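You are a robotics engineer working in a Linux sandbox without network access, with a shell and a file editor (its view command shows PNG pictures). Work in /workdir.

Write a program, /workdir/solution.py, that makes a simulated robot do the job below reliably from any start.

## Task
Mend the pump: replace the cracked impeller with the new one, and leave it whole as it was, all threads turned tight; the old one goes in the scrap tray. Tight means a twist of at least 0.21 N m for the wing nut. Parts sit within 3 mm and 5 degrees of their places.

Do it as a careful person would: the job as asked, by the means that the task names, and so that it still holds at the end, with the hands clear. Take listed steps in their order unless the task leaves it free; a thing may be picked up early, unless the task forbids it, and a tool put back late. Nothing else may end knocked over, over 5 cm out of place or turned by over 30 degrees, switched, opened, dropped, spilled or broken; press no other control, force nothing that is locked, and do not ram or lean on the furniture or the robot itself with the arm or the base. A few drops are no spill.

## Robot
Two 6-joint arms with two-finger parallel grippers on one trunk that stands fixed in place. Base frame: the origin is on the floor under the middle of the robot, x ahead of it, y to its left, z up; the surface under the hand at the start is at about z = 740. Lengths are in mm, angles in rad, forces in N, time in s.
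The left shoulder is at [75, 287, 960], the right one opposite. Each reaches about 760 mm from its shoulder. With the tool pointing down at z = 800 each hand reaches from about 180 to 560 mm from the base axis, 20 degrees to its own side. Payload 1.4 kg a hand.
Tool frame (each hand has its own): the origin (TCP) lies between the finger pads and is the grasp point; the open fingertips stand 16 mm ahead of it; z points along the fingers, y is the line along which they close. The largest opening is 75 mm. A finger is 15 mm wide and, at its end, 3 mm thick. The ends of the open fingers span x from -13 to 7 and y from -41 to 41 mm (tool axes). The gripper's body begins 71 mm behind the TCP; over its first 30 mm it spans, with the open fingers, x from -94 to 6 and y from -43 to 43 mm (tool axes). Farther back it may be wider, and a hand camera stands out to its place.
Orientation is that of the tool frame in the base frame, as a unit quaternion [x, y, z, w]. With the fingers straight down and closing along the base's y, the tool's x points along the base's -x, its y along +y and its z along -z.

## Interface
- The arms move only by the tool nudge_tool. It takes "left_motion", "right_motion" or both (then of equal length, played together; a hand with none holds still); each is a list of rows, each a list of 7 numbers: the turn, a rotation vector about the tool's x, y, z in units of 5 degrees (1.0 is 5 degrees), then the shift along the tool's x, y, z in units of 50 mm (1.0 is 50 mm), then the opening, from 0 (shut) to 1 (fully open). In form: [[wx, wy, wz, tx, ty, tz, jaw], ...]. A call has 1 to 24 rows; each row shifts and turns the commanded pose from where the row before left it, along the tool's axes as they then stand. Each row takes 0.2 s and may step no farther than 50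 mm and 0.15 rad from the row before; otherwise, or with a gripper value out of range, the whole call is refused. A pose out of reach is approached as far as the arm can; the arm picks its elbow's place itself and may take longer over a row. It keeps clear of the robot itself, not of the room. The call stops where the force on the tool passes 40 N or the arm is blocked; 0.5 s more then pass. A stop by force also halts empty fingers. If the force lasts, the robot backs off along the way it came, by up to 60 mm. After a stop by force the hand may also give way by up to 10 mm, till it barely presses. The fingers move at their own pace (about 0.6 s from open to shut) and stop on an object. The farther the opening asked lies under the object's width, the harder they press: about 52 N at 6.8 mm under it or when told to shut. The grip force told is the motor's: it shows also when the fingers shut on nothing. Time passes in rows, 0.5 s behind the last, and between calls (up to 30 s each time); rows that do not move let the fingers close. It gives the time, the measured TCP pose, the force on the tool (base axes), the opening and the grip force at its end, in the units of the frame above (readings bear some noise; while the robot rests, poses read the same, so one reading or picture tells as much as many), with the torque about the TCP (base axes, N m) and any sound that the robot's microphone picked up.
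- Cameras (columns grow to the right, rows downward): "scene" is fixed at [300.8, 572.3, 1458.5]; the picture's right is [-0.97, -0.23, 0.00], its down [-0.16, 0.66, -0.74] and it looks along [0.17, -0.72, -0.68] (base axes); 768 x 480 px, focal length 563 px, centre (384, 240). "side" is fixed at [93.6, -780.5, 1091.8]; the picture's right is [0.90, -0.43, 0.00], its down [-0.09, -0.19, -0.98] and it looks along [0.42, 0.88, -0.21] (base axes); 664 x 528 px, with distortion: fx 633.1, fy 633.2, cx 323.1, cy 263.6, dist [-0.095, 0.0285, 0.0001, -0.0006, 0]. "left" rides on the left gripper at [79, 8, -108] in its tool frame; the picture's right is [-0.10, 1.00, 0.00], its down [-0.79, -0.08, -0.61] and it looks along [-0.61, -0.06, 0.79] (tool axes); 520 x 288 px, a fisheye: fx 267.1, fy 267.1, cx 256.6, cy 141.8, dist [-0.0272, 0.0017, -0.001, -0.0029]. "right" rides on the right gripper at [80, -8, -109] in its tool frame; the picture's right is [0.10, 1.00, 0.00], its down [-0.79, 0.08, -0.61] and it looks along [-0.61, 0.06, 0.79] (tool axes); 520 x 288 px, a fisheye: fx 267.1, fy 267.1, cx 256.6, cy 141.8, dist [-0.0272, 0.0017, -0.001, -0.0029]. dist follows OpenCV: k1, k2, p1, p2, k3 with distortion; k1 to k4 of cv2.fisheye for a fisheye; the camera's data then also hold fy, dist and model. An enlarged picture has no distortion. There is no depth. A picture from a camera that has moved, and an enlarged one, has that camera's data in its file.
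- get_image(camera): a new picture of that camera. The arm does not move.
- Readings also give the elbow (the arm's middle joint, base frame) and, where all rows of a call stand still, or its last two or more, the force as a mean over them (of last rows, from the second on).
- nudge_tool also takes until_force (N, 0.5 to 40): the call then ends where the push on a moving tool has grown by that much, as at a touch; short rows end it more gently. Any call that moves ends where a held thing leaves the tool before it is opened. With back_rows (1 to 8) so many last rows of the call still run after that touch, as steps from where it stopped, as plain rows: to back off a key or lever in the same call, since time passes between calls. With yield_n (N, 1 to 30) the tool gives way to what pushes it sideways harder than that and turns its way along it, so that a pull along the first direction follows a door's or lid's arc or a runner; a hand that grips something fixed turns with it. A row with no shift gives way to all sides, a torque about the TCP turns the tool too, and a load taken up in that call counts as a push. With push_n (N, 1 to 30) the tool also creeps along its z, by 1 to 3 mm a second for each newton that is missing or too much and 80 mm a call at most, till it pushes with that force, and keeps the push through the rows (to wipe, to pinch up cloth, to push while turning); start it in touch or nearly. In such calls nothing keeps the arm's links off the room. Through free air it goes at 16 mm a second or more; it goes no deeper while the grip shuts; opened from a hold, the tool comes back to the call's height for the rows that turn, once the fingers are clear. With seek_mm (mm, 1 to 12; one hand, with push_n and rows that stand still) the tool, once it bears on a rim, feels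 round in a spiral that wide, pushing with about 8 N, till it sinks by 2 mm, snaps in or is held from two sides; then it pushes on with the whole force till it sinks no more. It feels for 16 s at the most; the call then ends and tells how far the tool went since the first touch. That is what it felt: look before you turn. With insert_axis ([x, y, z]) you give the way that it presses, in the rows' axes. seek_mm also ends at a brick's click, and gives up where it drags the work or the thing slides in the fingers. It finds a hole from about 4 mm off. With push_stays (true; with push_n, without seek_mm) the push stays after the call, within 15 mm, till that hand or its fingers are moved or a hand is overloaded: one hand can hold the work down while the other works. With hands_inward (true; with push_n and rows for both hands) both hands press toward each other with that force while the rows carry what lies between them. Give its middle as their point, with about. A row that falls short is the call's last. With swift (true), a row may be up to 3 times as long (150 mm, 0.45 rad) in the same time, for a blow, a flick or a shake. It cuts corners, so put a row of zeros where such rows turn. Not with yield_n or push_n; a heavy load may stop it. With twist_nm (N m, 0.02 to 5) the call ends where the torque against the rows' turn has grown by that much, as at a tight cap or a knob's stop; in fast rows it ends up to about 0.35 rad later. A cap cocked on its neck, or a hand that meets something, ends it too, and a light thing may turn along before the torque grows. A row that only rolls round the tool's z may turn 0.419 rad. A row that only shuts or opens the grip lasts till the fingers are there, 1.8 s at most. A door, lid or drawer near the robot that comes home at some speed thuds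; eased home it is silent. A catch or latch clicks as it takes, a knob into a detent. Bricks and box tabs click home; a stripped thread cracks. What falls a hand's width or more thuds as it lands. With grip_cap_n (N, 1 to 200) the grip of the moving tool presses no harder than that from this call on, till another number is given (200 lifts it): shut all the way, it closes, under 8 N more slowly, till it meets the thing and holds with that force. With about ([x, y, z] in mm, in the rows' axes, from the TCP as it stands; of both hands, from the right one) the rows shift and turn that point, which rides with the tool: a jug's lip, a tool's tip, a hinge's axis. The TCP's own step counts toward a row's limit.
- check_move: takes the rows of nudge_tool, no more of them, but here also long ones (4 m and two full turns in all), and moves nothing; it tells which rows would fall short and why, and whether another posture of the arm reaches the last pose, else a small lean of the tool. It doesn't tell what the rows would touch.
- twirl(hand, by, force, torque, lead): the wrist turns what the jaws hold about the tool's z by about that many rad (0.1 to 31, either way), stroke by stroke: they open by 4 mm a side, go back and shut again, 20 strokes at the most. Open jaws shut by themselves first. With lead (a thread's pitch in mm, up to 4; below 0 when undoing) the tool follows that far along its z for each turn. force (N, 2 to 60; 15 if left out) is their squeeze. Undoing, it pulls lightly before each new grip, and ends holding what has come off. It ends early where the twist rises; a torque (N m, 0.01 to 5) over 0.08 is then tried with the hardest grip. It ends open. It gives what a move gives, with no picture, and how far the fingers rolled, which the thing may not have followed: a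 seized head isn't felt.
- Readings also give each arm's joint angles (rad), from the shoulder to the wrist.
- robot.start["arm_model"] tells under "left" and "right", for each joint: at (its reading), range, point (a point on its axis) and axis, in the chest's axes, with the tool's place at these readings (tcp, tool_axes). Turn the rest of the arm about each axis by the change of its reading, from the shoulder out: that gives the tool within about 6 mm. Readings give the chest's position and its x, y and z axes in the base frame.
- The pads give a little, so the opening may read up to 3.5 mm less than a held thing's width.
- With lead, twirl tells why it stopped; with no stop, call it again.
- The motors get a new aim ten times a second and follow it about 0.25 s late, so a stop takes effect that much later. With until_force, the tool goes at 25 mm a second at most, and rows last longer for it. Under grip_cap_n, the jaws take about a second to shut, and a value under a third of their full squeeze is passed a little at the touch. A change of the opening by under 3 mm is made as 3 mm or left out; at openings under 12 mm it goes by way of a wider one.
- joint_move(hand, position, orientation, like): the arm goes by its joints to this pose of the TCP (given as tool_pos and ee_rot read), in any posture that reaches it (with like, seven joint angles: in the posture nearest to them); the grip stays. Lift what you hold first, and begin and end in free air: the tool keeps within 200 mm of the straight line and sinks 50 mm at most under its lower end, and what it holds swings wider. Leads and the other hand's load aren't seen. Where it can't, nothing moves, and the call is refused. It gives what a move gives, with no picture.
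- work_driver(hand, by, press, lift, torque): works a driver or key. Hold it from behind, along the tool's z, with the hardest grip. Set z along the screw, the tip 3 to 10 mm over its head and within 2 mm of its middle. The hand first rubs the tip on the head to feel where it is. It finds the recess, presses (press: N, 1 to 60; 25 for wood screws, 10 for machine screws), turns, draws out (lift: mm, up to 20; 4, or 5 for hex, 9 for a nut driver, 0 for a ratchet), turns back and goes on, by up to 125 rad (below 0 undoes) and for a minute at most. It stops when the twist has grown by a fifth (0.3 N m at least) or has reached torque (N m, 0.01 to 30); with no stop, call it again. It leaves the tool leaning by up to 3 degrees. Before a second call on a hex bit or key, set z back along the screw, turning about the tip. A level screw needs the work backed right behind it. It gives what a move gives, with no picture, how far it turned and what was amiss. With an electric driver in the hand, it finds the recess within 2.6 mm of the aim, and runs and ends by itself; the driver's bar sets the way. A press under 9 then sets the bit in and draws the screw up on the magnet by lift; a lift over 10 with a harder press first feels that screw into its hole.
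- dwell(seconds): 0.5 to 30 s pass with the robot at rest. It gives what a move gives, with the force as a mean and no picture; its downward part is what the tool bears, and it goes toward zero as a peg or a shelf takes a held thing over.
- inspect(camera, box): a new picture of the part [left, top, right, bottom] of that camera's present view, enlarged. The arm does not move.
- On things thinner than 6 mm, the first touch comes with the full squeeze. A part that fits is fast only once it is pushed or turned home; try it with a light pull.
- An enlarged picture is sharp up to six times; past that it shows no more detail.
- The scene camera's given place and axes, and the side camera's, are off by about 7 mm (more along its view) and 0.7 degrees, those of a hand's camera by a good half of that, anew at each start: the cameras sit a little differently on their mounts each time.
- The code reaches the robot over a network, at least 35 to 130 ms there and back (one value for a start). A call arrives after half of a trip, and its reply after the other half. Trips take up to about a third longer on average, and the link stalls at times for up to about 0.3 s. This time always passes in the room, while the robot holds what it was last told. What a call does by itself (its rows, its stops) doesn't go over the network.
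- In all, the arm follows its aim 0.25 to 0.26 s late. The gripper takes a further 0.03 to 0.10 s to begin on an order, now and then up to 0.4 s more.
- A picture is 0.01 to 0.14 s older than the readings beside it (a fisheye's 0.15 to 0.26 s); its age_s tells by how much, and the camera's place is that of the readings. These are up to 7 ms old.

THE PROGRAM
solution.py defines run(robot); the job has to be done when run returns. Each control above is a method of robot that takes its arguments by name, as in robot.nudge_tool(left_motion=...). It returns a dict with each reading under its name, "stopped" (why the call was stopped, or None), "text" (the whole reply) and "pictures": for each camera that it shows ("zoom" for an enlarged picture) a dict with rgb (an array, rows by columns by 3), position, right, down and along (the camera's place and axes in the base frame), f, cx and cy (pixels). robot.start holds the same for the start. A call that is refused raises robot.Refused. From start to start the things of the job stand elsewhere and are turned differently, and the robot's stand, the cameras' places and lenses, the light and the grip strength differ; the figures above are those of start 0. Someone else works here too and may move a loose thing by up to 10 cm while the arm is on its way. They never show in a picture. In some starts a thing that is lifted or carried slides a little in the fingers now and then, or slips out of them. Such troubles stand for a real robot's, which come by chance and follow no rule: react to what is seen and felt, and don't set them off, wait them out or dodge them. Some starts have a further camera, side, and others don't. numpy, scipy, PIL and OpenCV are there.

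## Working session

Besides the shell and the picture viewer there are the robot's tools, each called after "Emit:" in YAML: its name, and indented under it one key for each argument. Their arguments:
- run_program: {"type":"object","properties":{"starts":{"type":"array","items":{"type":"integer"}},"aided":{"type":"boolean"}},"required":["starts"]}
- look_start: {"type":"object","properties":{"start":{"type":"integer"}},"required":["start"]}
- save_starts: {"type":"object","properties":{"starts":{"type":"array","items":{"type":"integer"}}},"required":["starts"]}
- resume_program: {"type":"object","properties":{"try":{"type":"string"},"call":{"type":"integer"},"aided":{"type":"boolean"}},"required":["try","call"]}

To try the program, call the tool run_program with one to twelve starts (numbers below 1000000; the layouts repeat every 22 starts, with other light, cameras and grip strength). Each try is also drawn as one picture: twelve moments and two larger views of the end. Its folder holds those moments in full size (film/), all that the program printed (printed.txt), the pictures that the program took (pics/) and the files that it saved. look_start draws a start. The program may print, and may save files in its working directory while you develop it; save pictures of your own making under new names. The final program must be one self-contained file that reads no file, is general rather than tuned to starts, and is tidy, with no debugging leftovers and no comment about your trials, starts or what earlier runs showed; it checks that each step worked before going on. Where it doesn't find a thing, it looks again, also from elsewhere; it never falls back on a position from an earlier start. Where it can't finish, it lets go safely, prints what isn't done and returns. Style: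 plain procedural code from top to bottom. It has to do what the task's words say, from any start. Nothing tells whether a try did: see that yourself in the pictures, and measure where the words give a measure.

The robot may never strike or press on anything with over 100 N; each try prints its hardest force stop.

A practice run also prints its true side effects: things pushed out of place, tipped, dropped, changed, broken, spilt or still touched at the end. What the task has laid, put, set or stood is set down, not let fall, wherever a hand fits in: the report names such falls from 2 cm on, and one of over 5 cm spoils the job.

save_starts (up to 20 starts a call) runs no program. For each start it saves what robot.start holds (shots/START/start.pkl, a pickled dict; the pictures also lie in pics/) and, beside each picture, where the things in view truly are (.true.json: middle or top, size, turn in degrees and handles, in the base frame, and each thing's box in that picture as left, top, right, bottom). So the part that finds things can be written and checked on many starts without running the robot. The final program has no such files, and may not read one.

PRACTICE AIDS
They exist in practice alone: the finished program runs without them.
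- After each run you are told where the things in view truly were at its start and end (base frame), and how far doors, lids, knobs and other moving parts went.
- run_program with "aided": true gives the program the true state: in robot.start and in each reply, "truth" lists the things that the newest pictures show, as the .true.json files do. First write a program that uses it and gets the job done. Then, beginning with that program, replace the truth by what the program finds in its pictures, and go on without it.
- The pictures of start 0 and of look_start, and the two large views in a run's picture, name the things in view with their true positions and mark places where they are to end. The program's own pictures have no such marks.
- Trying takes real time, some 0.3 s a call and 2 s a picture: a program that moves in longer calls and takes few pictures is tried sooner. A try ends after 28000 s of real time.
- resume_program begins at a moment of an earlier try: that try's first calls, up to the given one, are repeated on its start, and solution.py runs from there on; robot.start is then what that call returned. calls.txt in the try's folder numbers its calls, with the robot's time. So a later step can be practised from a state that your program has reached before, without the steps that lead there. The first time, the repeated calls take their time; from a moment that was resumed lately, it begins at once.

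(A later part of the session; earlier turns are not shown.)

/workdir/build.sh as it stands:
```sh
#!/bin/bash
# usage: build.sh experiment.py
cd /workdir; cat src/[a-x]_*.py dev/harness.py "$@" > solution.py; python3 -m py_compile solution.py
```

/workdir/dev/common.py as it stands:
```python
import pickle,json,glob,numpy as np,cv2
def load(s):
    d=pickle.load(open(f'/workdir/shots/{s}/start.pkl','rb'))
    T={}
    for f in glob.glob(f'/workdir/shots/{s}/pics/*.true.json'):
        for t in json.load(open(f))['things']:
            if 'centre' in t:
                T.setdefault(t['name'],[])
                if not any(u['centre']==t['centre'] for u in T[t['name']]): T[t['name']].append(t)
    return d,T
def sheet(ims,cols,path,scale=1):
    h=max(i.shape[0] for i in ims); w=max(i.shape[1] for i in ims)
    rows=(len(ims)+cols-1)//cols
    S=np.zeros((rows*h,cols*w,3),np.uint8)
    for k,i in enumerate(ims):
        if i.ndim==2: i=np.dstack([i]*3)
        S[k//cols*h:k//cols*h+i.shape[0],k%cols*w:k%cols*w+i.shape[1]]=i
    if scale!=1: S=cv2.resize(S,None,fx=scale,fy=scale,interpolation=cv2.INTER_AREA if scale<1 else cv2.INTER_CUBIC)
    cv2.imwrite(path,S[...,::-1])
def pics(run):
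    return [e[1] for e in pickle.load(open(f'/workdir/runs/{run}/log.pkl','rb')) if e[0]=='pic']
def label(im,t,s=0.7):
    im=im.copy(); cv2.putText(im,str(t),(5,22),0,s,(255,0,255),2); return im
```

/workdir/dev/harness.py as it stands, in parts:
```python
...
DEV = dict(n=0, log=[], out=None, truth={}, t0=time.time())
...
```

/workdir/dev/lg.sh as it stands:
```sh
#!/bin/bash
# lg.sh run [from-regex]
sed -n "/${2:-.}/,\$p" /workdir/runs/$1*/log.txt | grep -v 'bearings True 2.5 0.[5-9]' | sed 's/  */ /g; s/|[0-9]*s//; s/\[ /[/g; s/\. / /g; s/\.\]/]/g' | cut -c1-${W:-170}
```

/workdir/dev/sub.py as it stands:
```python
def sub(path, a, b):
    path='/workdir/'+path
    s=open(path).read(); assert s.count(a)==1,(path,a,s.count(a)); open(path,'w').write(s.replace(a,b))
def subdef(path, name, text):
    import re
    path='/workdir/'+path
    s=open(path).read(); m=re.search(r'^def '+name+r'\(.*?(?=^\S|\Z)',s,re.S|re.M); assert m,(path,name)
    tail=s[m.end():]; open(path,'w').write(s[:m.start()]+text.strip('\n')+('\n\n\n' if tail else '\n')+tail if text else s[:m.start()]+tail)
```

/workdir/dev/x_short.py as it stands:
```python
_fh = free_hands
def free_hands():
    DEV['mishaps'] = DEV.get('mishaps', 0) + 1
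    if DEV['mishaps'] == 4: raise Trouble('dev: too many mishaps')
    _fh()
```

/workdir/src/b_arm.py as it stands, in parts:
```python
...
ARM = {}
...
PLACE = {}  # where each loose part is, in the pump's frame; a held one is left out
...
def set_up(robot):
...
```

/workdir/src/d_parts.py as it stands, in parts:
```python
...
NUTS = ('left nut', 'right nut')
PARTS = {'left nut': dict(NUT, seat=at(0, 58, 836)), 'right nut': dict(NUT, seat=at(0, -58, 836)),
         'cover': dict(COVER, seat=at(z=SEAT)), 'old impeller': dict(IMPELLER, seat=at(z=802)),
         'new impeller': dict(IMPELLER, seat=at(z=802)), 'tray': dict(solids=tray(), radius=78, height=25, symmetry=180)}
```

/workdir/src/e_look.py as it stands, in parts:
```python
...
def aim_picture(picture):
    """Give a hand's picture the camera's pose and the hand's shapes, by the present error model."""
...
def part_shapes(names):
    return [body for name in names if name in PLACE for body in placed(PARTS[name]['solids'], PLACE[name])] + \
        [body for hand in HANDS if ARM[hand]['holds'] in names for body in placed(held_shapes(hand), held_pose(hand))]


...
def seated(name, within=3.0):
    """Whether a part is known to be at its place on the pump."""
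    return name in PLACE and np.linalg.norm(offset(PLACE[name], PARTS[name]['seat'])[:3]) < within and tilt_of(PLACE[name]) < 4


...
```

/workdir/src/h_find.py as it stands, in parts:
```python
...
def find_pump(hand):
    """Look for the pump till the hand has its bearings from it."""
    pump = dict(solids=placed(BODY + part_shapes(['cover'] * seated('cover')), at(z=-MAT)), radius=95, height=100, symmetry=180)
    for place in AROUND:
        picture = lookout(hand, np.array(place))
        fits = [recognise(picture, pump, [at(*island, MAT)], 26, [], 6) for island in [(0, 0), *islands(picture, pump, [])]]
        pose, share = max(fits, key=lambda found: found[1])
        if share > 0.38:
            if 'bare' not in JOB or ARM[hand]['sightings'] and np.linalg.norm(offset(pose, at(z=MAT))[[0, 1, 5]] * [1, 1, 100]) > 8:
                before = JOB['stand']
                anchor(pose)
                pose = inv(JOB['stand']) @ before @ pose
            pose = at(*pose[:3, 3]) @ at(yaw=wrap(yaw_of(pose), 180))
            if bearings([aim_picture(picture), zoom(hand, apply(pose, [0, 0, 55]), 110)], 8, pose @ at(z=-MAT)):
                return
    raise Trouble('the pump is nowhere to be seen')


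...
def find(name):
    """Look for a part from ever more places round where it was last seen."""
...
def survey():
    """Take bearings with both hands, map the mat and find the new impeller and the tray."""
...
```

```bash
cd /workdir && python3 - <<'E'
import sys; sys.path.insert(0,'dev')
from sub import *
sub('src/h_find.py',"part_shapes(['cover'] * seated('cover'))","part_shapes(['cover'] if seated('cover') else [])")
E
cat > dev/f3.py <<'E'
import sys, os, glob, types
sys.path.insert(0, '/workdir/dev')
from common import load
for f in sorted(glob.glob('/workdir/src/[a-x]_*.py')): exec(compile(open(f).read(), f, 'exec'))
exec(open('/workdir/dev/harness.py').read())
def snap(h, w=None): return aim_picture(dict(d['pictures'][h], blur=.8, of=h, q=ARM[h]['q'], gap=ARM[h]['gap']))
def travel(*a): pass
exec(open('/workdir/dev/common_x.py').read())
def checkpoint(n): pass
os.chdir('/tmp/mock'); DEV['out'] = sys.stdout
d, T = load(int(sys.argv[1])); set_up(types.SimpleNamespace(start=d)); PLACE.update({name: PARTS[name]['seat'] for name in (*NUTS, 'cover', 'old impeller')})
survey(); find('left nut')
E
cd dev; python3 f3.py 3 2>&1 | cut -c1-170 | tail -40
```

```text
#0|0s travel right [-135.3 -261.5 1012.9] yaw 0.1 tilt 0.8 err [ 34.7 108.5  22.9] 74.9
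#0|0s travel left [-159.2   53.4 1013.6] yaw -0.3 tilt 1.1 err [-73.8 -15.9  48.6] 74.9
#0|1s recognise r 95 [0. 0.] 0.63 [ -21.9 -105.1  752.9] yaw -1.0 tilt 0.8
#0|2s recognise r 95 [ -53. -114.] 0.69 [ -22.9 -104.7  754.3] yaw 178.8 tilt 0.2
#0|3s recognise r 95 [-85.  74.] 0.12 [-125.1  -10.3  756.1] yaw -1.2 tilt 0.3
#0|3s anchor [ 407.1 -104.7    0. ] yaw -1.2 tilt 0.0
#0|3s bearings True 8 0.67 [ 0.12  0.12  2.29 -0.05  0.3  -0.04]
#0|3s travel right [-109.  -159.2 1012.9] yaw 1.3 tilt 0.8 err [ 32.3 109.2  22.9] 74.9
#0|3s travel left [-140.7  154.8 1010.8] yaw 1.0 tilt 1.4 err [-58.5  63.   45.8] 74.9
#0|3s bearings True 4 0.68 [ 0.01 -0.05  0.11  0.05  0.07 -0.01]
#0|4s recognise r 78 [  80. -239.] 0.52 [  72.9 -236.8  747.6] yaw 0.0 tilt 1.1
#0|4s recognise r 29 [-55. 179.] 0.64 [-45.1 181.9 749.8] yaw 25.1 tilt 0.8
#0|4s travel right [-109.  -159.2 1012.9] yaw 1.3 tilt 0.8 err [ 32.3 109.2  22.9] 74.9
#0|4s travel left [-140.8  154.8 1010.6] yaw 1.0 tilt 1.4 err [-40.6 -99.   45.6] 74.9
#0|4s bearings True 4 0.68 [ 0.01  0.    0.1   0.04  0.08 -0.01]
#0|4s travel left [-140.9  154.9 1010.5] yaw 1.0 tilt 1.4 err [  16.4 -316.6   20.5] 74.9
#0|4s travel right [-109.  -159.2 1012.9] yaw 1.3 tilt 0.8 err [ -14.3 -103.2   47.9] 74.9
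#0|5s recognise r 95 [0. 0.] 0.63 [ -2.8  -8.2 750.2] yaw 0.7 tilt 2.0
#0|6s recognise r 95 [-29. -11.] 0.63 [ -2.5  -7.5 750. ] yaw 0.8 tilt 1.6
#0|7s recognise r 95 [  53. -201.] 0.22 [  86.8 -213.7  747.2] yaw -0.1 tilt 1.3
#0|7s recognise r 95 [-64. 141.] 0.16 [-85.4  99.8 751.1] yaw 90.2 tilt 1.0
#0|7s bearings True 8 0.62 [ 2.31 -2.79 -8.79 -1.5   2.44  0.43]
#0|7s travel left [-140.9  154.9 1010.5] yaw 1.0 tilt 1.4 err [  16.4 -316.6   20.5] 74.9
#0|7s travel right [-119.9 -160.1 1012.7] yaw 1.0 tilt 3.4 err [ -25.2 -104.1   47.7] 74.9
#0|8s bearings True 4 0.65 [ 0.26  0.24 -0.52 -0.05  0.08 -0.04]
#0|8s travel left [-140.9  154.9 1010.5] yaw 1.0 tilt 1.4 err [  16.4 -316.6   20.5] 74.9
#0|8s travel right [-120.  -160.3 1012.8] yaw 1.0 tilt 3.4 err [-14.3  40.5  47.8] 74.9
#0|8s bearings True 4 0.64 [ 0.22  0.2  -0.37 -0.03  0.06 -0.02]
#0|8s == survey [('tray', '[  72.9 -236.8  747.6] yaw 0.0 tilt 1.1', ''), ('new impeller', '[-45.1 181.9 749.8] yaw 25.1 tilt 0.8', '')]
#0|8s travel left [-140.9  154.9 1010.5] yaw 1.0 tilt 1.4 err [  16.4 -316.6   20.5] 74.9
#0|8s travel right [-120.1 -160.4 1012.9] yaw 1.0 tilt 3.4 err [ -32.5 -151.8   47.9] 74.9
#0|8s bearings True 4 0.63 [ 0.16  0.13 -0.27 -0.03  0.05 -0.01]
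#0|8s recognise r 17 [-83. 158.] 0.58 [-65.4 191.6 756. ] yaw 139.7 tilt 0.5
```

```bash
cd /workdir && ./build.sh dev/common_x.py dev/x_short.py
```

```text
(no output)
```

Emit:
run_program:
  starts: [1,3,14,15]
  aided: true

```text
start 1: the program ran to its end; ended at 1021 s after 737 calls; force stops 0; side effects: none; picture: runs/025_start1/film.png
truly, at the start (base frame, mm): new impeller middle [388.0, 210.0, 774.0], turned -165.0 degrees; pump cover middle [405.0, 50.0, 843.0], turned -90.0 degrees; wing nut middle [405.0, 108.0, 846.0], turned -90.0 degrees; wing nut middle [405.0, -8.0, 846.0], turned -90.0 degrees; scrap tray top [475.0, -180.0, 756.0], turned -90.0 degrees; pump body middle [405.0, 50.0, 801.0], turned -90.0 degrees; pump work board middle [405.0, 50.0, 750.0], turned -90.0 degrees; scrap tray middle [475.0, -180.0, 764.0], turned -90.0 degrees
truly, at the end (base frame, mm): new impeller middle [405.0, 50.0, 824.0], turned -149.0 degrees; pump cover middle [405.0, 51.0, 843.0], turned -90.0 degrees; wing nut middle [405.0, 108.0, 846.0], turned 17.0 degrees; wing nut middle [405.0, -8.0, 847.0], turned -52.0 degrees; cracked impeller middle [474.0, -179.0, 778.0], turned -90.0 degrees; scrap tray top [475.0, -180.0, 756.0], turned -90.0 degrees; scrap tray middle [475.0, -180.0, 764.0], turned -90.0 degrees; pump body middle [405.0, 50.0, 801.0], turned -90.0 degrees; pump work board middle [405.0, 50.0, 750.0], turned -90.0 degrees

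start 3: the program ran to its end; ended at 1045 s after 763 calls; force stops 0; side effects: none; picture: runs/025_start3/film.png
truly, at the start (base frame, mm): new impeller middle [359.0, 81.0, 774.0], turned 114.0 degrees; pump cover middle [405.0, -100.0, 843.0], turned -90.0 degrees; wing nut middle [405.0, -42.0, 846.0], turned -90.0 degrees; wing nut middle [405.0, -158.0, 846.0], turned -90.0 degrees; scrap tray top [475.0, -330.0, 756.0], turned -90.0 degrees; pump body middle [405.0, -100.0, 801.0], turned -90.0 degrees; scrap tray middle [475.0, -330.0, 764.0], turned -90.0 degrees; pump work board middle [405.0, -100.0, 750.0], turned -90.0 degrees; pump leaflet middle [692.0, -191.0, 873.0], turned -87.0 degrees
truly, at the end (base frame, mm): new impeller middle [405.0, -100.0, 824.0], turned 90.0 degrees; pump cover middle [404.0, -100.0, 843.0], turned -90.0 degrees; wing nut middle [405.0, -42.0, 846.0], turned -104.0 degrees; wing nut middle [405.0, -158.0, 847.0], turned -73.0 degrees; cracked impeller middle [473.0, -327.0, 778.0], turned -90.0 degrees; scrap tray top [475.0, -330.0, 756.0], turned -90.0 degrees; scrap tray middle [475.0, -330.0, 764.0], turned -90.0 degrees; pump body middle [405.0, -100.0, 801.0], turned -90.0 degrees; pump work board middle [405.0, -100.0, 750.0], turned -90.0 degrees

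start 14: the program ran to its end; ended at 783 s after 558 calls; force stops 0; side effects: none; picture: runs/025_start14/film.png
truly, at the start (base frame, mm): new impeller middle [491.0, 291.0, 774.0], turned -116.0 degrees; pump cover middle [505.0, 100.0, 843.0], turned -90.0 degrees; wing nut middle [505.0, 158.0, 846.0], turned -90.0 degrees; wing nut middle [505.0, 42.0, 846.0], turned -90.0 degrees; scrap tray top [575.0, -130.0, 756.0], turned -90.0 degrees; pump body middle [505.0, 100.0, 801.0], turned -90.0 degrees; pump work board middle [505.0, 100.0, 750.0], turned -90.0 degrees; scrap tray middle [575.0, -130.0, 764.0], turned -90.0 degrees
truly, at the end (base frame, mm): new impeller middle [491.0, 291.0, 774.0], turned -116.0 degrees; pump cover middle [488.0, 409.0, 763.0], turned -47.0 degrees; wing nut middle [402.0, 188.0, 762.0], turned 70.0 degrees; wing nut middle [388.0, 69.0, 762.0], turned -126.0 degrees; cracked impeller middle [452.0, -176.0, 774.0], turned -104.0 degrees; scrap tray top [575.0, -130.0, 756.0], turned -90.0 degrees; scrap tray middle [575.0, -130.0, 764.0], turned -90.0 degrees; pump body middle [505.0, 100.0, 801.0], turned -90.0 degrees
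the tray is not where it was; trying again
the tray is not where it was; trying again
the tray is not where it was; trying again
the tray is not where it was; trying again
Stopped: dev: too many mishaps. Not done: put the old impeller in the tray, fit the new impeller, put the cover back, tighten the left nut, tighten the right nut.

start 15: the program ran to its end; ended at 676 s after 491 calls; force stops 0; side effects: seapump worn was dropped, not set down; picture: runs/025_start15/film.png
truly, at the start (base frame, mm): new impeller middle [419.0, 34.0, 774.0], turned 81.0 degrees; pump cover middle [455.0, -100.0, 843.0], turned -90.0 degrees; wing nut middle [455.0, -42.0, 846.0], turned -90.0 degrees; wing nut middle [455.0, -158.0, 846.0], turned -90.0 degrees; scrap tray top [525.0, -330.0, 756.0], turned -90.0 degrees; pump body middle [455.0, -100.0, 801.0], turned -90.0 degrees; pump work board middle [455.0, -100.0, 750.0], turned -90.0 degrees; scrap tray middle [525.0, -330.0, 764.0], turned -90.0 degrees
truly, at the end (base frame, mm): new impeller middle [527.0, -330.0, 778.0], turned 90.0 degrees; pump cover middle [367.0, -279.0, 763.0], turned -115.0 degrees; wing nut middle [351.0, -41.0, 762.0], turned -47.0 degrees; wing nut middle [353.0, -174.0, 762.0], turned -67.0 degrees; cracked impeller middle [503.0, -165.0, 787.0], turned 163.0 degrees; scrap tray top [525.0, -330.0, 756.0], turned -90.0 degrees; scrap tray middle [525.0, -330.0, 764.0], turned -90.0 degrees; pump body middle [455.0, -100.0, 801.0], turned -90.0 degrees; pump work board middle [455.0, -100.0, 750.0], turned -90.0 degrees
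the old impeller slipped out of the fingers; trying again
the old impeller is not in the tray; trying again
Stopped: the old impeller is nowhere to be seen. Not done: put the old impeller in the tray, fit the new impeller, put the cover back, tighten the left nut, tighten the right nut.
```

```bash
cd /workdir; grep -h "==" runs/025_start{1,3}/log.txt | cut -c1-150 | head -30; W=175 dev/lg.sh 025_start15 'done take_off cover' | head -60
```

```text
#47|84s == survey [('tray', '[  68.  -231.1  753.7] yaw -0.2 tilt 0.8', ('true', (array([  70., -230.,  764.]), -90.0, 0, [752.0, 777.0]))), ('new imp
#156|356s == done take_off left nut t None
#264|597s == done take_off right nut t None
#291|651s == done take_off cover t None
#328|740s == done scrap old impeller t None
#382|928s == entered [  0.6   1.2 802.2] yaw 60.2 tilt 0.1
#387|936s == done put_on new impeller t None
#411|988s == entered [  0.1  -0.  832.3] yaw -0.0 tilt 0.1
#416|995s == done put_on cover t None
#438|1034s == entered [  0.1  58.2 841.8] yaw 160.5 tilt 0.3
#573|1355s == done screw_on left nut t None
#602|1415s == entered [ -1.5 -58.  841.2] yaw 40.0 tilt 0.2
#732|1717s == done screw_on right nut t None
#732|1717s == free hands
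#737|1725s == end 1021.2
#53|94s == survey [('tray', '[  70.9 -231.3  749.7] yaw -1.2 tilt 2.4', ('true', (array([  70., -230.,  764.]), -90.0, 0, [752.0, 777.0]))), ('new imp
#172|363s == done take_off left nut t None
#278|603s == done take_off right nut t None
#303|653s == done take_off cover t None
#338|732s == done scrap old impeller t None
#399|957s == entered [  0.8  -1.4 802.5] yaw -0.2 tilt 0.1
#404|965s == done put_on new impeller t None
#428|1013s == entered [  0.2  -0.2 832.4] yaw 0.1 tilt 0.3
#433|1020s == done put_on cover t None
#456|1066s == entered [  0.   58.7 841.9] yaw 40.2 tilt 0.2
#615|1454s == done screw_on left nut t None
#637|1496s == entered [ -0.1 -57.8 841.4] yaw 20.0 tilt 0.2
#758|1773s == done screw_on right nut t None
#758|1773s == free hands
#763|1782s == end 1045.1
#295 == done take_off cover t None
#295 checkpoint 295
#295 way old impeller right [-3.2 -1.9 49.2] yaw 30.0 tilt 15.0
#297 travel right [-3.3 -1.1 906.8] yaw 29.9 tilt 15.0 err [-0 0.8 0.6] 32.2
#299 spot old impeller True 1 0.77 [-0.1 -0.1 802.3] yaw -0.0 tilt 0.1 [-0.1 -0.1 0.3 0.1 -0 -0 ] ('true', (array([0., 0., 824]), -90.0, 0, [802.0, 846.0]))
#302 spot old impeller True 1 0.79 [-0.2 -0.1 802.3] yaw -0.1 tilt 0.1 [-0.1 -0.1 0.1 0 -0 -0 ] ('true', (array([0., 0., 824]), -90.0, 0, [802.0, 846.0]))
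#305 pinch old impeller [-3.1 -1.7 853.3] yaw 29.9 tilt 15.3 F [-1.01 -0.99 0 ] T [-0 -0.03 -0.03] gap 16.6 55.2
#306 bear -2 [-0.2 -0.1 802.9] yaw -0.1 tilt 0.1 F [-3 -1 -6] 16.8
#307 bear -5 [-0.2 0.4 803.4] yaw 0.0 tilt 0.1 F [-1 -0 -8] 16.8
#308 bear -8 [-0 0.3 805.5] yaw -0.1 tilt 0.1 F [-3 -1 -11] 16.8
#309 bear -11 [0.7 -0.6 805.9] yaw -0.2 tilt 0.1 F [1 -0 -12] 16.8
#310 bear -14 [0.9 -0.4 813.3] yaw -0.2 tilt 0.4 F [-4 -3 -13] 16.8
#311 bear -14 [0.8 0.3 819.3] yaw -0.0 tilt 0.2 F [3 0 -12] 16.8
#312 bear -14 [0.9 0.4 827.9] yaw -0.0 tilt 0.4 F [3 1 -11] 16.8
#313 bear -12 [11.5 6.7 854.7] yaw 0.1 tilt 3.6 F [-2 -1 -4] 16.8
#314 nudge_tool right 14 t 429.9 [488.7, -187.4, 916.9] F [-1.0, -0.4, -0.8] T [0.04, -0.11, -0.04] gap 0.0 39.7 ['stopped in row 6 (right hand): the held thing left the tool;
#314 !! play the old impeller slipped out of the fingers
#314 [31.4 -87.5 919.1] yaw 30.0 tilt 19.2 F [-1.01 -0.39 -0.8 ] T [0.04 -0.11 -0.04] gap 0.0 39.7
#314 == PRINT the old impeller slipped out of the fingers; trying again
#314 == free hands
#317 travel right [-194.5 -274.4 989.1] yaw -0.8 tilt 0.2 err [0.3 0.2 -0.9] 0.0
#319 travel left [-101.3 104.9 964.3] yaw -45.9 tilt 19.6 err [-0.7 1.2 -0.7] 75.0
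#320 recognise r 95 [0 0] 0.65 [-0.7 -1.3 751.8] yaw 0.0 tilt 0.3
#320 recognise r 95 [-100 -138] 0.26 [10.6 -137.1 748.1] yaw 127.0 tilt 1.1
#321 bearings True 8 0.7 [-1.65 -0.11 2.03 -0.23 -0.17 -0.1 ]
#323 travel left [-100.7 103.4 963.2] yaw -45.9 tilt 19.9 err [-0.1 -0.4 -1.8] 75.0
#324 bearings True 4 0.69 [0.13 -1.7 -2.12 0.1 -0.18 0.08]
#326 travel left [-94.2 249.4 967.6] yaw -26.9 tilt 16.5 err [1.1 -0.6 2.6] 75.0
#327 bearings True 4 0.59 [0.72 -1.84 -1.98 -1.04 -0.03 -0.21]
#329 travel left [-185.8 464.6 990.2] yaw -0.7 tilt 0.2 err [-0.8 -0.8 0.2] 75.0
#331 travel right [-99.4 -52 962.7] yaw 27.1 tilt 15.4 err [-1.5 -1.9 -2.3] 75.0
#332 recognise r 95 [0 0] 0.62 [-3.3 -0.7 753.1] yaw 0.5 tilt 0.2
#332 recognise r 95 [20 11] 0.74 [1 0 751.5] yaw 0.1 tilt 0.5
#333 bearings True 8 0.59 [-1.42 -0.48 0.13 0.52 -1.86 0.07]
#335 travel right [-97.9 -51.1 964.6] yaw 27.2 tilt 15.7 err [-0 -1 -0.4] 75.0
#336 bearings True 4 0.75 [-0.02 0.18 0.68 -0.04 -0.21 0.09]
#338 travel right [-113.3 -200.4 966.3] yaw -0.0 tilt 16.1 err [-0.6 0 1.3] 75.0
#339 bearings True 4 0.59 [1.73 -0.31 -1.34 0.08 0.27 0.12]
#339 == survey [('tray', '[75.1 -230.4 747 ] yaw 0.1 tilt 0.1', ('true', (array([70., -230., 764]), -90.0, 0, [752.0, 777.0]))), ('new impeller', '[-35.8 133.6 750.1] yaw 51.2
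#339 checkpoint s339
#341 travel right [-34.2 -223 963 ] yaw -3.3 tilt 16.2 err [0.5 0.7 -2 ] 75.0
#342 bearings True 4 0.64 [0.36 -0.14 -2.26 0.28 0.26 0.3 ]
#343 recognise r 78 [77 -228] 0.47 [71.1 -231.3 750.6] yaw -180.0 tilt 0.7
#345 travel right [-69.2 -112.9 964.8] yaw 15.5 tilt 16.1 err [-0.5 0.3 -0.2] 75.0
#346 bearings True 4 0.72 [0.33 -0.12 -0.26 0.13 -0.06 0.14]
#347 recognise r 29 [-71 103] 0.11 [-62.8 122.3 752.6] yaw -9.4 tilt 0.8
#348 recognise r 29 [-97 217] 0.02 [-85.7 200.2 749.5] yaw -0.8 tilt 0.7
#350 recognise r 29 [0 0] 0.17 [-1.6 -1.7 793.9] yaw -1.6 tilt 1.9
#352 travel right [-174.5 -120.7 966.1] yaw 20.0 tilt 16.3 err [1.4 1.3 1.1] 75.0
#353 bearings True 4 0.56 [1.72 -0.22 -0.19 -0.29 -1.16 -0.2 ]
#354 recognise r 29 [94 -57] 0.12 [111.1 -29.2 754.9] yaw 21.8 tilt 0.5
#355 recognise r 29 [-68 94] 0.13 [-47.6 120.3 750.4] yaw 38.6 tilt 0.8
#356 recognise r 29 [32 -162] 0.16 [58.6 -162.7 755.6] yaw -4.1 tilt 0.2
#357 recognise r 29 [35 91] 0.13 [55.2 90 753.5] yaw 10.0 tilt 1.7
#359 travel right [5.5 -112.1 963.9] yaw 12.7 tilt 18.1 err [-0.6 -0.1 -1.1] 75.0
#360 bearings True 4 0.76 [1.33 -1.13 -0.21 0.08 0.02 0.12]
#361 recognise r 29 [83 -53] 0.06 [44.6 -49.4 751.2] yaw 35.2 tilt 1.0
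#362 recognise r 29 [89 -161] 0.1 [98.7 -178.2 748.1] yaw 19.0 tilt 0.8
#363 recognise r 29 [-62 100] 0.23 [-38 132.2 754.8] yaw 13.6 tilt 0.8
#364 recognise r 29 [-93 217] 0.02 [-80.9 190.7 754.1] yaw -4.8 tilt 0.7
```

View /workdir/runs/025_start15/film.png

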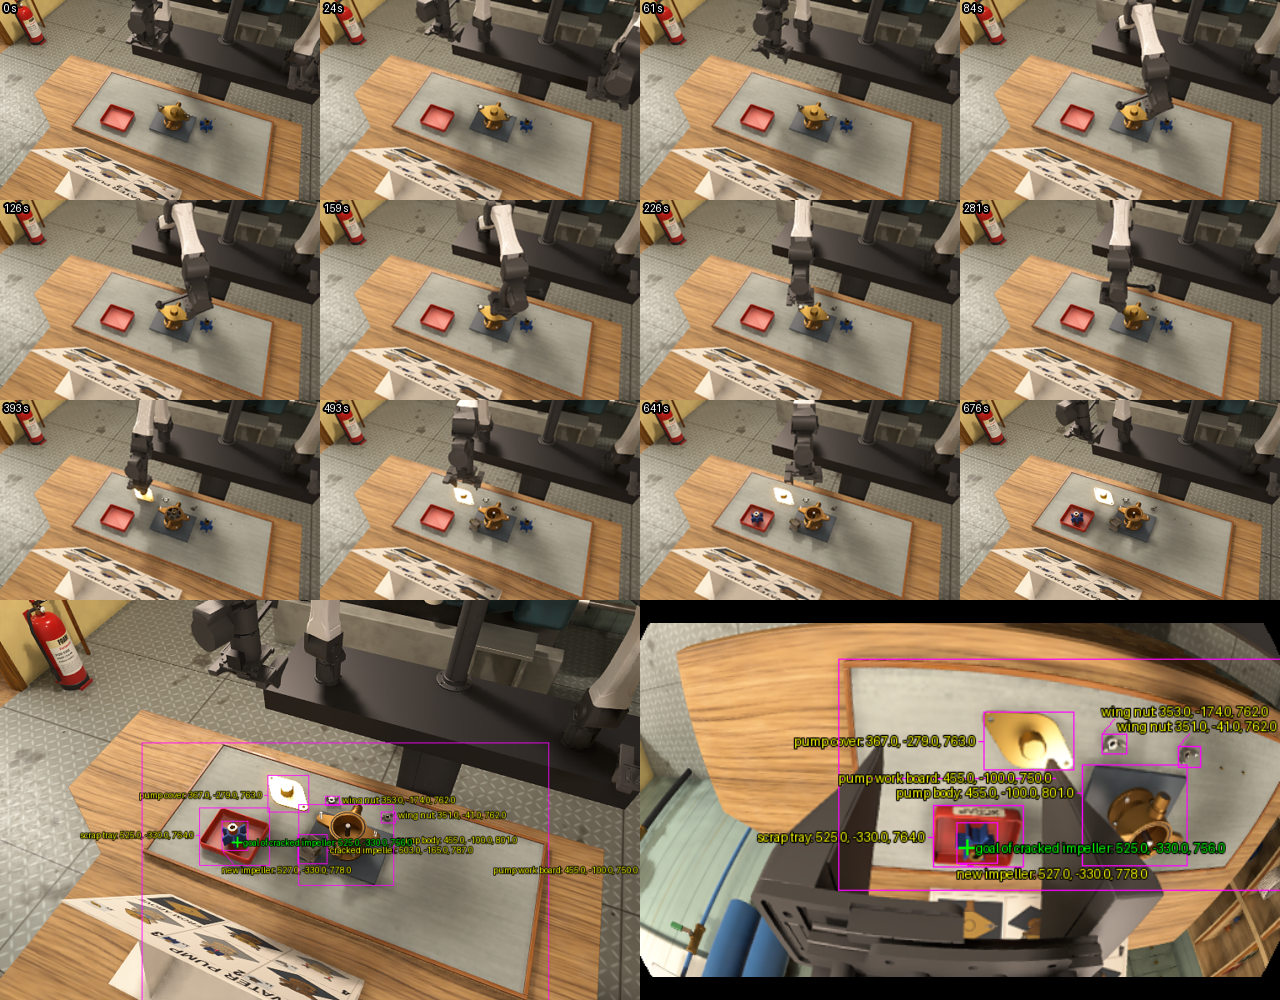

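```bash
cd /workdir; wc -l src/*.py dev/*.py; cat src/a_geo.py src/b_arm.py
```

```text
    71 src/a_geo.py
   241 src/b_arm.py
   214 src/c_vis.py
    75 src/d_parts.py
   157 src/e_look.py
   122 src/f_plan.py
   136 src/g_handle.py
   130 src/h_find.py
   271 src/i_job.py
    23 dev/common.py
    57 dev/common_x.py
    21 dev/e1.py
    15 dev/e10.py
    22 dev/e11.py
    22 dev/e12.py
    10 dev/e2.py
    25 dev/e3.py
    14 dev/e4.py
    21 dev/e5.py
    20 dev/e6.py
    63 dev/e7.py
    59 dev/e8.py
    39 dev/e9.py
    14 dev/f1.py
    16 dev/f2.py
    12 dev/f3.py
    71 dev/geo0.py
    49 dev/harness.py
    25 dev/k1.py
    34 dev/kin0.py
    24 dev/kv.py
    12 dev/m1.py
     5 dev/m2.py
    21 dev/m3.py
    27 dev/m4.py
    63 dev/mock.py
    26 dev/r1.py
    15 dev/r2.py
    16 dev/s1.py
    34 dev/shapefit.py
     8 dev/sub.py
    13 dev/t1.py
    12 dev/t10.py
    10 dev/t11.py
    24 dev/t12.py
    11 dev/t2.py
    48 dev/t3.py
     9 dev/t4.py
    56 dev/t5.py
    29 dev/t6.py
    21 dev/t7.py
    21 dev/t8.py
    20 dev/t9.py
     6 dev/v1.py
     8 dev/v2.py
    16 dev/v3.py
    88 dev/vis0.py
    38 dev/x_base.py
     5 dev/x_short.py
     1 dev/x_survey.py
  2736 total
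import cv2
import numpy as np
from scipy import ndimage
from scipy.spatial import ConvexHull
from scipy.spatial.transform import Rotation

# ---------------------------------------------------------------- frames


def turn(vector):
    return cv2.Rodrigues(np.array(vector, float))[0]


def frame(rotation=np.eye(3), place=(0, 0, 0)):
    pose = np.eye(4)
    pose[:3, :3], pose[:3, 3] = rotation, place
    return pose


def at(x=0, y=0, z=0, yaw=0):
    return frame(turn([0, 0, np.radians(yaw)]), (x, y, z))


def inv(pose):
    return frame(pose[:3, :3].T, -pose[:3, :3].T @ pose[:3, 3])


def apply(pose, points):
    return np.asarray(points) @ pose[:3, :3].T + pose[:3, 3]


def bump(pose, step):
    """Shift a pose and turn it about its own origin, both in the outer axes."""
    return frame(turn(step[3:]) @ pose[:3, :3], pose[:3, 3] + step[:3])


def offset(goal, pose):
    """The step with which bump takes pose to goal."""
    return np.r_[goal[:3, 3] - pose[:3, 3], Rotation.from_matrix(goal[:3, :3] @ pose[:3, :3].T).as_rotvec()]


def line(start, goal, stride=30.0, swing=0.12):
    """Evenly spaced poses on the straight way, without the start."""
    step = offset(goal, start)
    count = int(np.ceil(max(np.linalg.norm(step[:3]) / stride, np.linalg.norm(step[3:]) / swing, 1e-6)))
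    return [bump(start, step * (i + 1) / count) for i in range(count)]


def pointing(yaw, lean):
    """Tool axes: fingers down, leaning toward the heading yaw, closing across it (degrees)."""
    return at(yaw=yaw) @ frame(turn([0, -np.radians(lean), 0]) @ np.diag([-1.0, 1, -1]))


def yaw_of(pose):
    return np.degrees(np.arctan2(-pose[0, 1], pose[1, 1]))


def tilt_of(pose):
    return np.degrees(np.arccos(np.clip(pose[2, 2], -1, 1)))


def wrap(angle, period=360):
    return (angle + period / 2) % period - period / 2


def lever(arm):
    """Maps a step of one point of a body to the step of the point that lies arm farther on."""
    matrix = np.eye(6)
    matrix[:3, 3:] = np.cross(np.eye(3), arm).T
    return matrix


# ---------------------------------------------------------------- arms

HANDS = ('left', 'right')
SIDE = {'left': 1, 'right': -1}
JOINTS = [0, 1, 3, 4, 5, 6]
FRICTION = np.array([4.5, 15, 7, 6, 7, 5]) / 1000  # how far each joint trails its aim, rad
STIFFNESS = np.array([80, 80, 80, 40, 12, 10]) * 1000  # N mm per rad
STRETCHED = 0.3  # the elbow's reading with the arm all but straight
ARM = {}
JOB = {}
PLACE = {}  # where each loose part is, in the pump's frame; a held one is left out


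class Trouble(Exception):
    """A step did not work out."""


def forward(hand, q):
    """Tool pose as the motors read it, in the base frame, and its Jacobian."""
    arm = ARM[hand]
    rotation, shift = JOB['chest'][:3, :3], JOB['chest'][:3, 3]
    axes, points = [], []
    for axis, point, angle in zip(arm['axes'], arm['points'], q - arm['zero']):
        axes.append(rotation @ axis)
        points.append(rotation @ point + shift)
        rotation = rotation @ turn(axis * angle)
        shift = points[-1] - rotation @ point
    pose = frame(rotation, shift) @ arm['tool']
    return pose, np.r_[np.cross(axes, pose[:3, 3] - points).T, np.array(axes).T]


def inverse(hand, goal, q):
    """Joint angles near q at which the motors read goal, or None."""
    for _ in range(25):
        pose, jacobian = forward(hand, q)
        change = np.linalg.lstsq(jacobian, offset(goal, pose), rcond=None)[0]
        q = q + change * min(1, 0.4 / max(abs(change).max(), 1e-9))
        if abs(change).max() < 1e-4:
            return q
    return None


# What parts the true tool pose from its reading: joint offsets, the stand and the tool's seat.
SPREAD = np.r_[[0.035] * 6, [12] * 3, [0.04] * 3, [2] * 3, [0.005] * 3]
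LOCAL_SPREAD, LOCAL_RANGE = 0.004, 0.45
PLAY, PLAY_RANGE = 0.002, 0.25  # what holds for the newest sighting alone


def influence(pose, jacobian):
    return np.c_[jacobian, lever(pose[:3, 3] - [450, 0, 850]), np.kron(np.eye(2), pose[:3, :3])]


def error_at(hand, q):
    """Step from the read to the true tool pose, as learnt from the pictures so far."""
    arm = ARM[hand]
    if not arm['sightings']:
        return np.zeros(6)
    pose, jacobian = forward(hand, q)
    near = np.exp(-0.5 * ((arm['seen_at'] - q) ** 2).sum(1) / LOCAL_RANGE ** 2)
    fresh = np.exp(-0.5 * ((arm['seen_at'][-1] - q) ** 2).sum() / PLAY_RANGE ** 2) * (PLAY / LOCAL_SPREAD) ** 2
    return influence(pose, jacobian) @ arm['overall'] + jacobian @ (near @ arm['local'] + fresh * arm['local'][-1])


def learn(hand, q, true_pose, noise):
    """Add a sighting of the true tool pose to the arm's error model, a Gaussian process."""
    arm = ARM[hand]
    pose, jacobian = forward(hand, q)
    axes = np.kron(np.eye(2), JOB['stand'][:3, :3])
    noise = axes @ noise @ axes.T + jacobian @ jacobian.T * PLAY ** 2
    arm['sightings'].append((q, offset(JOB['stand'] @ true_pose, pose), influence(pose, jacobian), noise))
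    angles, errors, effects, noises = (np.array(column) for column in zip(*arm['sightings']))
    effect = effects.reshape(-1, len(SPREAD))
    near = np.exp(-0.5 * ((angles[:, None] - angles) ** 2).sum(2) / LOCAL_RANGE ** 2)
    kernel = effect * SPREAD ** 2 @ effect.T + LOCAL_SPREAD ** 2 * np.kron(near, np.ones((6, 6))) * (effect[:, :6] @ effect[:, :6].T)
    for i, block in enumerate(noises):
        kernel[6 * i:6 * i + 6, 6 * i:6 * i + 6] += block
    weights = np.linalg.solve(kernel, errors.ravel())
    arm['seen_at'] = angles
    arm['overall'] = SPREAD ** 2 * (effect.T @ weights)
    arm['local'] = LOCAL_SPREAD ** 2 * np.einsum('nij,ni->nj', effects[:, :, :6], weights.reshape(-1, 6))


def tool_pose(hand, q=None):
    """True tool pose in the pump's frame."""
    q = ARM[hand]['q'] if q is None else q
    return inv(JOB['stand']) @ bump(forward(hand, q)[0], error_at(hand, q))


def joints_for(hand, goal, q=None):
    """Joint angles that truly bring the tool to goal (pump's frame), or None."""
    q = ARM[hand]['q'] if q is None else q
    for _ in range(3):
        q = inverse(hand, bump(JOB['stand'] @ goal, -error_at(hand, q)), q)
        if q is None:
            return None
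    return q


def room(hand, q):
    """How far the joints are from their ends and the elbow from being stretched, rad."""
    if q is None:
        return -1.0
    low, high = ARM[hand]['range'].T
    return min((q - low).min(), (high - q).min(), 0.6 * (q[2] - STRETCHED))


def note(reply):
    for hand in HANDS:
        arm = ARM[hand]
        q = np.array(reply[hand + '_joint angles'])[JOINTS]
        arm['q'] = inverse(hand, frame(forward(hand, q)[0][:3, :3], reply[hand + '_tool_pos']), q)
        arm['gap'], arm['grip'] = reply[hand + '_finger_gap'], reply[hand + '_grip_force']
        axes = JOB['stand'][:3, :3].T
        arm['force'], arm['torque'] = axes @ reply[hand + '_contact_force'], axes @ reply[hand + '_wrist_torque']
    return reply['stopped']


def camera_frame(picture):
    axes = np.array([picture['right'], picture['down'], picture['along']]).T
    return frame(Rotation.from_matrix(axes).as_matrix(), picture['position'])


def set_up(robot):
    start = robot.start
    JOB.clear()
    JOB.update(robot=robot, stand=at(430), chest=frame(np.array(start['chest axes']).T, start['chest position']))
    for hand in HANDS:
        model = start['arm_model'][hand]
        axes = np.array(model['axis'])[JOINTS]
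        ARM[hand] = dict(axes=axes / np.linalg.norm(axes, axis=1)[:, None], points=np.array(model['point'])[JOINTS],
                         zero=np.array(model['at'])[JOINTS], range=np.array(model['range'])[JOINTS],
                         tool=frame(Rotation.from_matrix(np.array(model['tool_axes']).T).as_matrix(), model['tcp']),
                         sightings=[], jaw=1.0, holds=None, load=0.0, trim=np.zeros(6), adrift=False)
    note(start)
    for hand in HANDS:
        arm = ARM[hand]
        arm['aim'] = forward(hand, arm['q'])[0]
        arm['told_mount'] = inv(arm['aim']) @ camera_frame(start['pictures'][hand])
        arm['mount'] = arm['told_mount']


def play(hand, aims, gap=None, **options):
    """Send the arm through aims (poses as the motors read them). Tells why it was stopped, if so."""
    arm = ARM[hand]
    if gap is not None:
        arm['jaw'] = float(np.clip(gap / 75, 0, 1))
    poses = [arm['aim']]
    for aim in aims:
        poses += line(poses[-1], aim, *((135, 0.435) if options.get('swift') else (45, 0.145)))
    for first in range(0, len(poses) - 1, 24):
        part = poses[first:first + 25]
        steps = [offset(inv(a) @ b, np.eye(4)).round(8) for a, b in zip(part, part[1:])]
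        rows = [[*(np.degrees(step[3:]) / 5).tolist(), *(step[:3] / 50).tolist(), arm['jaw']] for step in steps]
        stopped = note(JOB['robot'].nudge_tool(**{hand + '_motion': rows}, **options))
        arm['aim'] = part[-1]
        if stopped:
            arm.update(aim=aim_for(hand, arm['q']), adrift=True)
        if arm['holds'] and arm['gap'] < 2:
            raise Trouble('the %s slipped out of the fingers' % release(hand))
        if stopped:
            return stopped
    return None


def release(hand):
    """Note that the held part stays behind. Gives its name."""
    arm = ARM[hand]
    name = arm['holds']
    PLACE[name] = tool_pose(hand) @ arm['grasp']
    arm.update(holds=None, load=0.0)
    return name


def settle(hand):
    """After a stop the aim is known only roughly: in free air, give the arm a new one outright."""
    arm = ARM[hand]
    if arm['adrift']:
        aim, like = aim_for(hand, arm['q']), np.insert(arm['q'], 2, 0)
        note(JOB['robot'].joint_move(hand=hand, position=aim[:3, 3].tolist(), like=like.tolist(),
                                     orientation=Rotation.from_matrix(aim[:3, :3]).as_quat().tolist()))
        arm.update(aim=aim, adrift=False)


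def aim_for(hand, q, press=0.0, drag=0):
    """The aim that holds the joints at q while the tool bears its load and presses down by press (N)."""
    lift = ARM[hand]['load'] - press
    return bump(forward(hand, q + lift * forward(hand, q)[1][2] / STIFFNESS + drag * FRICTION)[0], ARM[hand]['trim'])


def lead(hand, angles, press=0.0):
    """Aims that run ahead of a way through the joint angles by what friction holds back, and rest at its end."""
    aims, last, drag = [], ARM[hand]['q'], np.zeros(6)
    for q in angles:
        drag = np.clip(drag + (q - last) / (0.35 * FRICTION), -1, 1)
        aims.append(aim_for(hand, q, press, drag))
        last = q
    return aims + [aims[-1], aim_for(hand, last, press)]


def shoulder(hand):
    return apply(inv(JOB['stand']) @ JOB['chest'], ARM[hand]['points'][0])[:2]


def heading_to(hand, pose):
    """The heading from a hand's shoulder to a pose."""
    x, y = pose[:2, 3] - shoulder(hand)
    return np.degrees(np.arctan2(y, x))


def trace(hand, poses):
    """Joint angles along the poses. Where the arm is too short for one, the tool leans outward as far as it takes."""
    angles = [ARM[hand]['q']]
    for pose in poses:
        axis = at(yaw=heading_to(hand, pose))[:3, 1]
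        ways = (joints_for(hand, bump(pose, np.r_[0, 0, 0, -np.radians(lean) * axis]), angles[-1]) for lean in np.arange(0, 25, 0.7))
        q = next((q for q in ways if room(hand, q) > 0.06), None)
        if q is None:
            raise Trouble('a pose is out of the %s hand\'s reach' % hand)
        angles.append(q)
    return angles[1:]


def follow(hand, poses, gap=None, press=0.0, **options):
    """Move the tool through true poses in the pump's frame."""
    return play(hand, lead(hand, trace(hand, poses), press), gap, **options)


def move(hand, goal, gap=None, stride=25.0):
    """Go straight to a pose in free air, and learn from the miss how to trim the aims."""
    arm = ARM[hand]
    angles = trace(hand, line(tool_pose(hand), goal, stride))
    if play(hand, lead(hand, angles), gap):
        raise Trouble('something is in the %s hand\'s way' % hand)
    miss = offset(forward(hand, angles[-1])[0], forward(hand, arm['q'])[0])
    arm['trim'] = arm['trim'] + 0.5 * miss / max(np.linalg.norm(miss[:3]) / 10, 1)


def jaws(hand, gap, rows=4, **options):
    return play(hand, [ARM[hand]['aim']] * rows, gap, **options)
```

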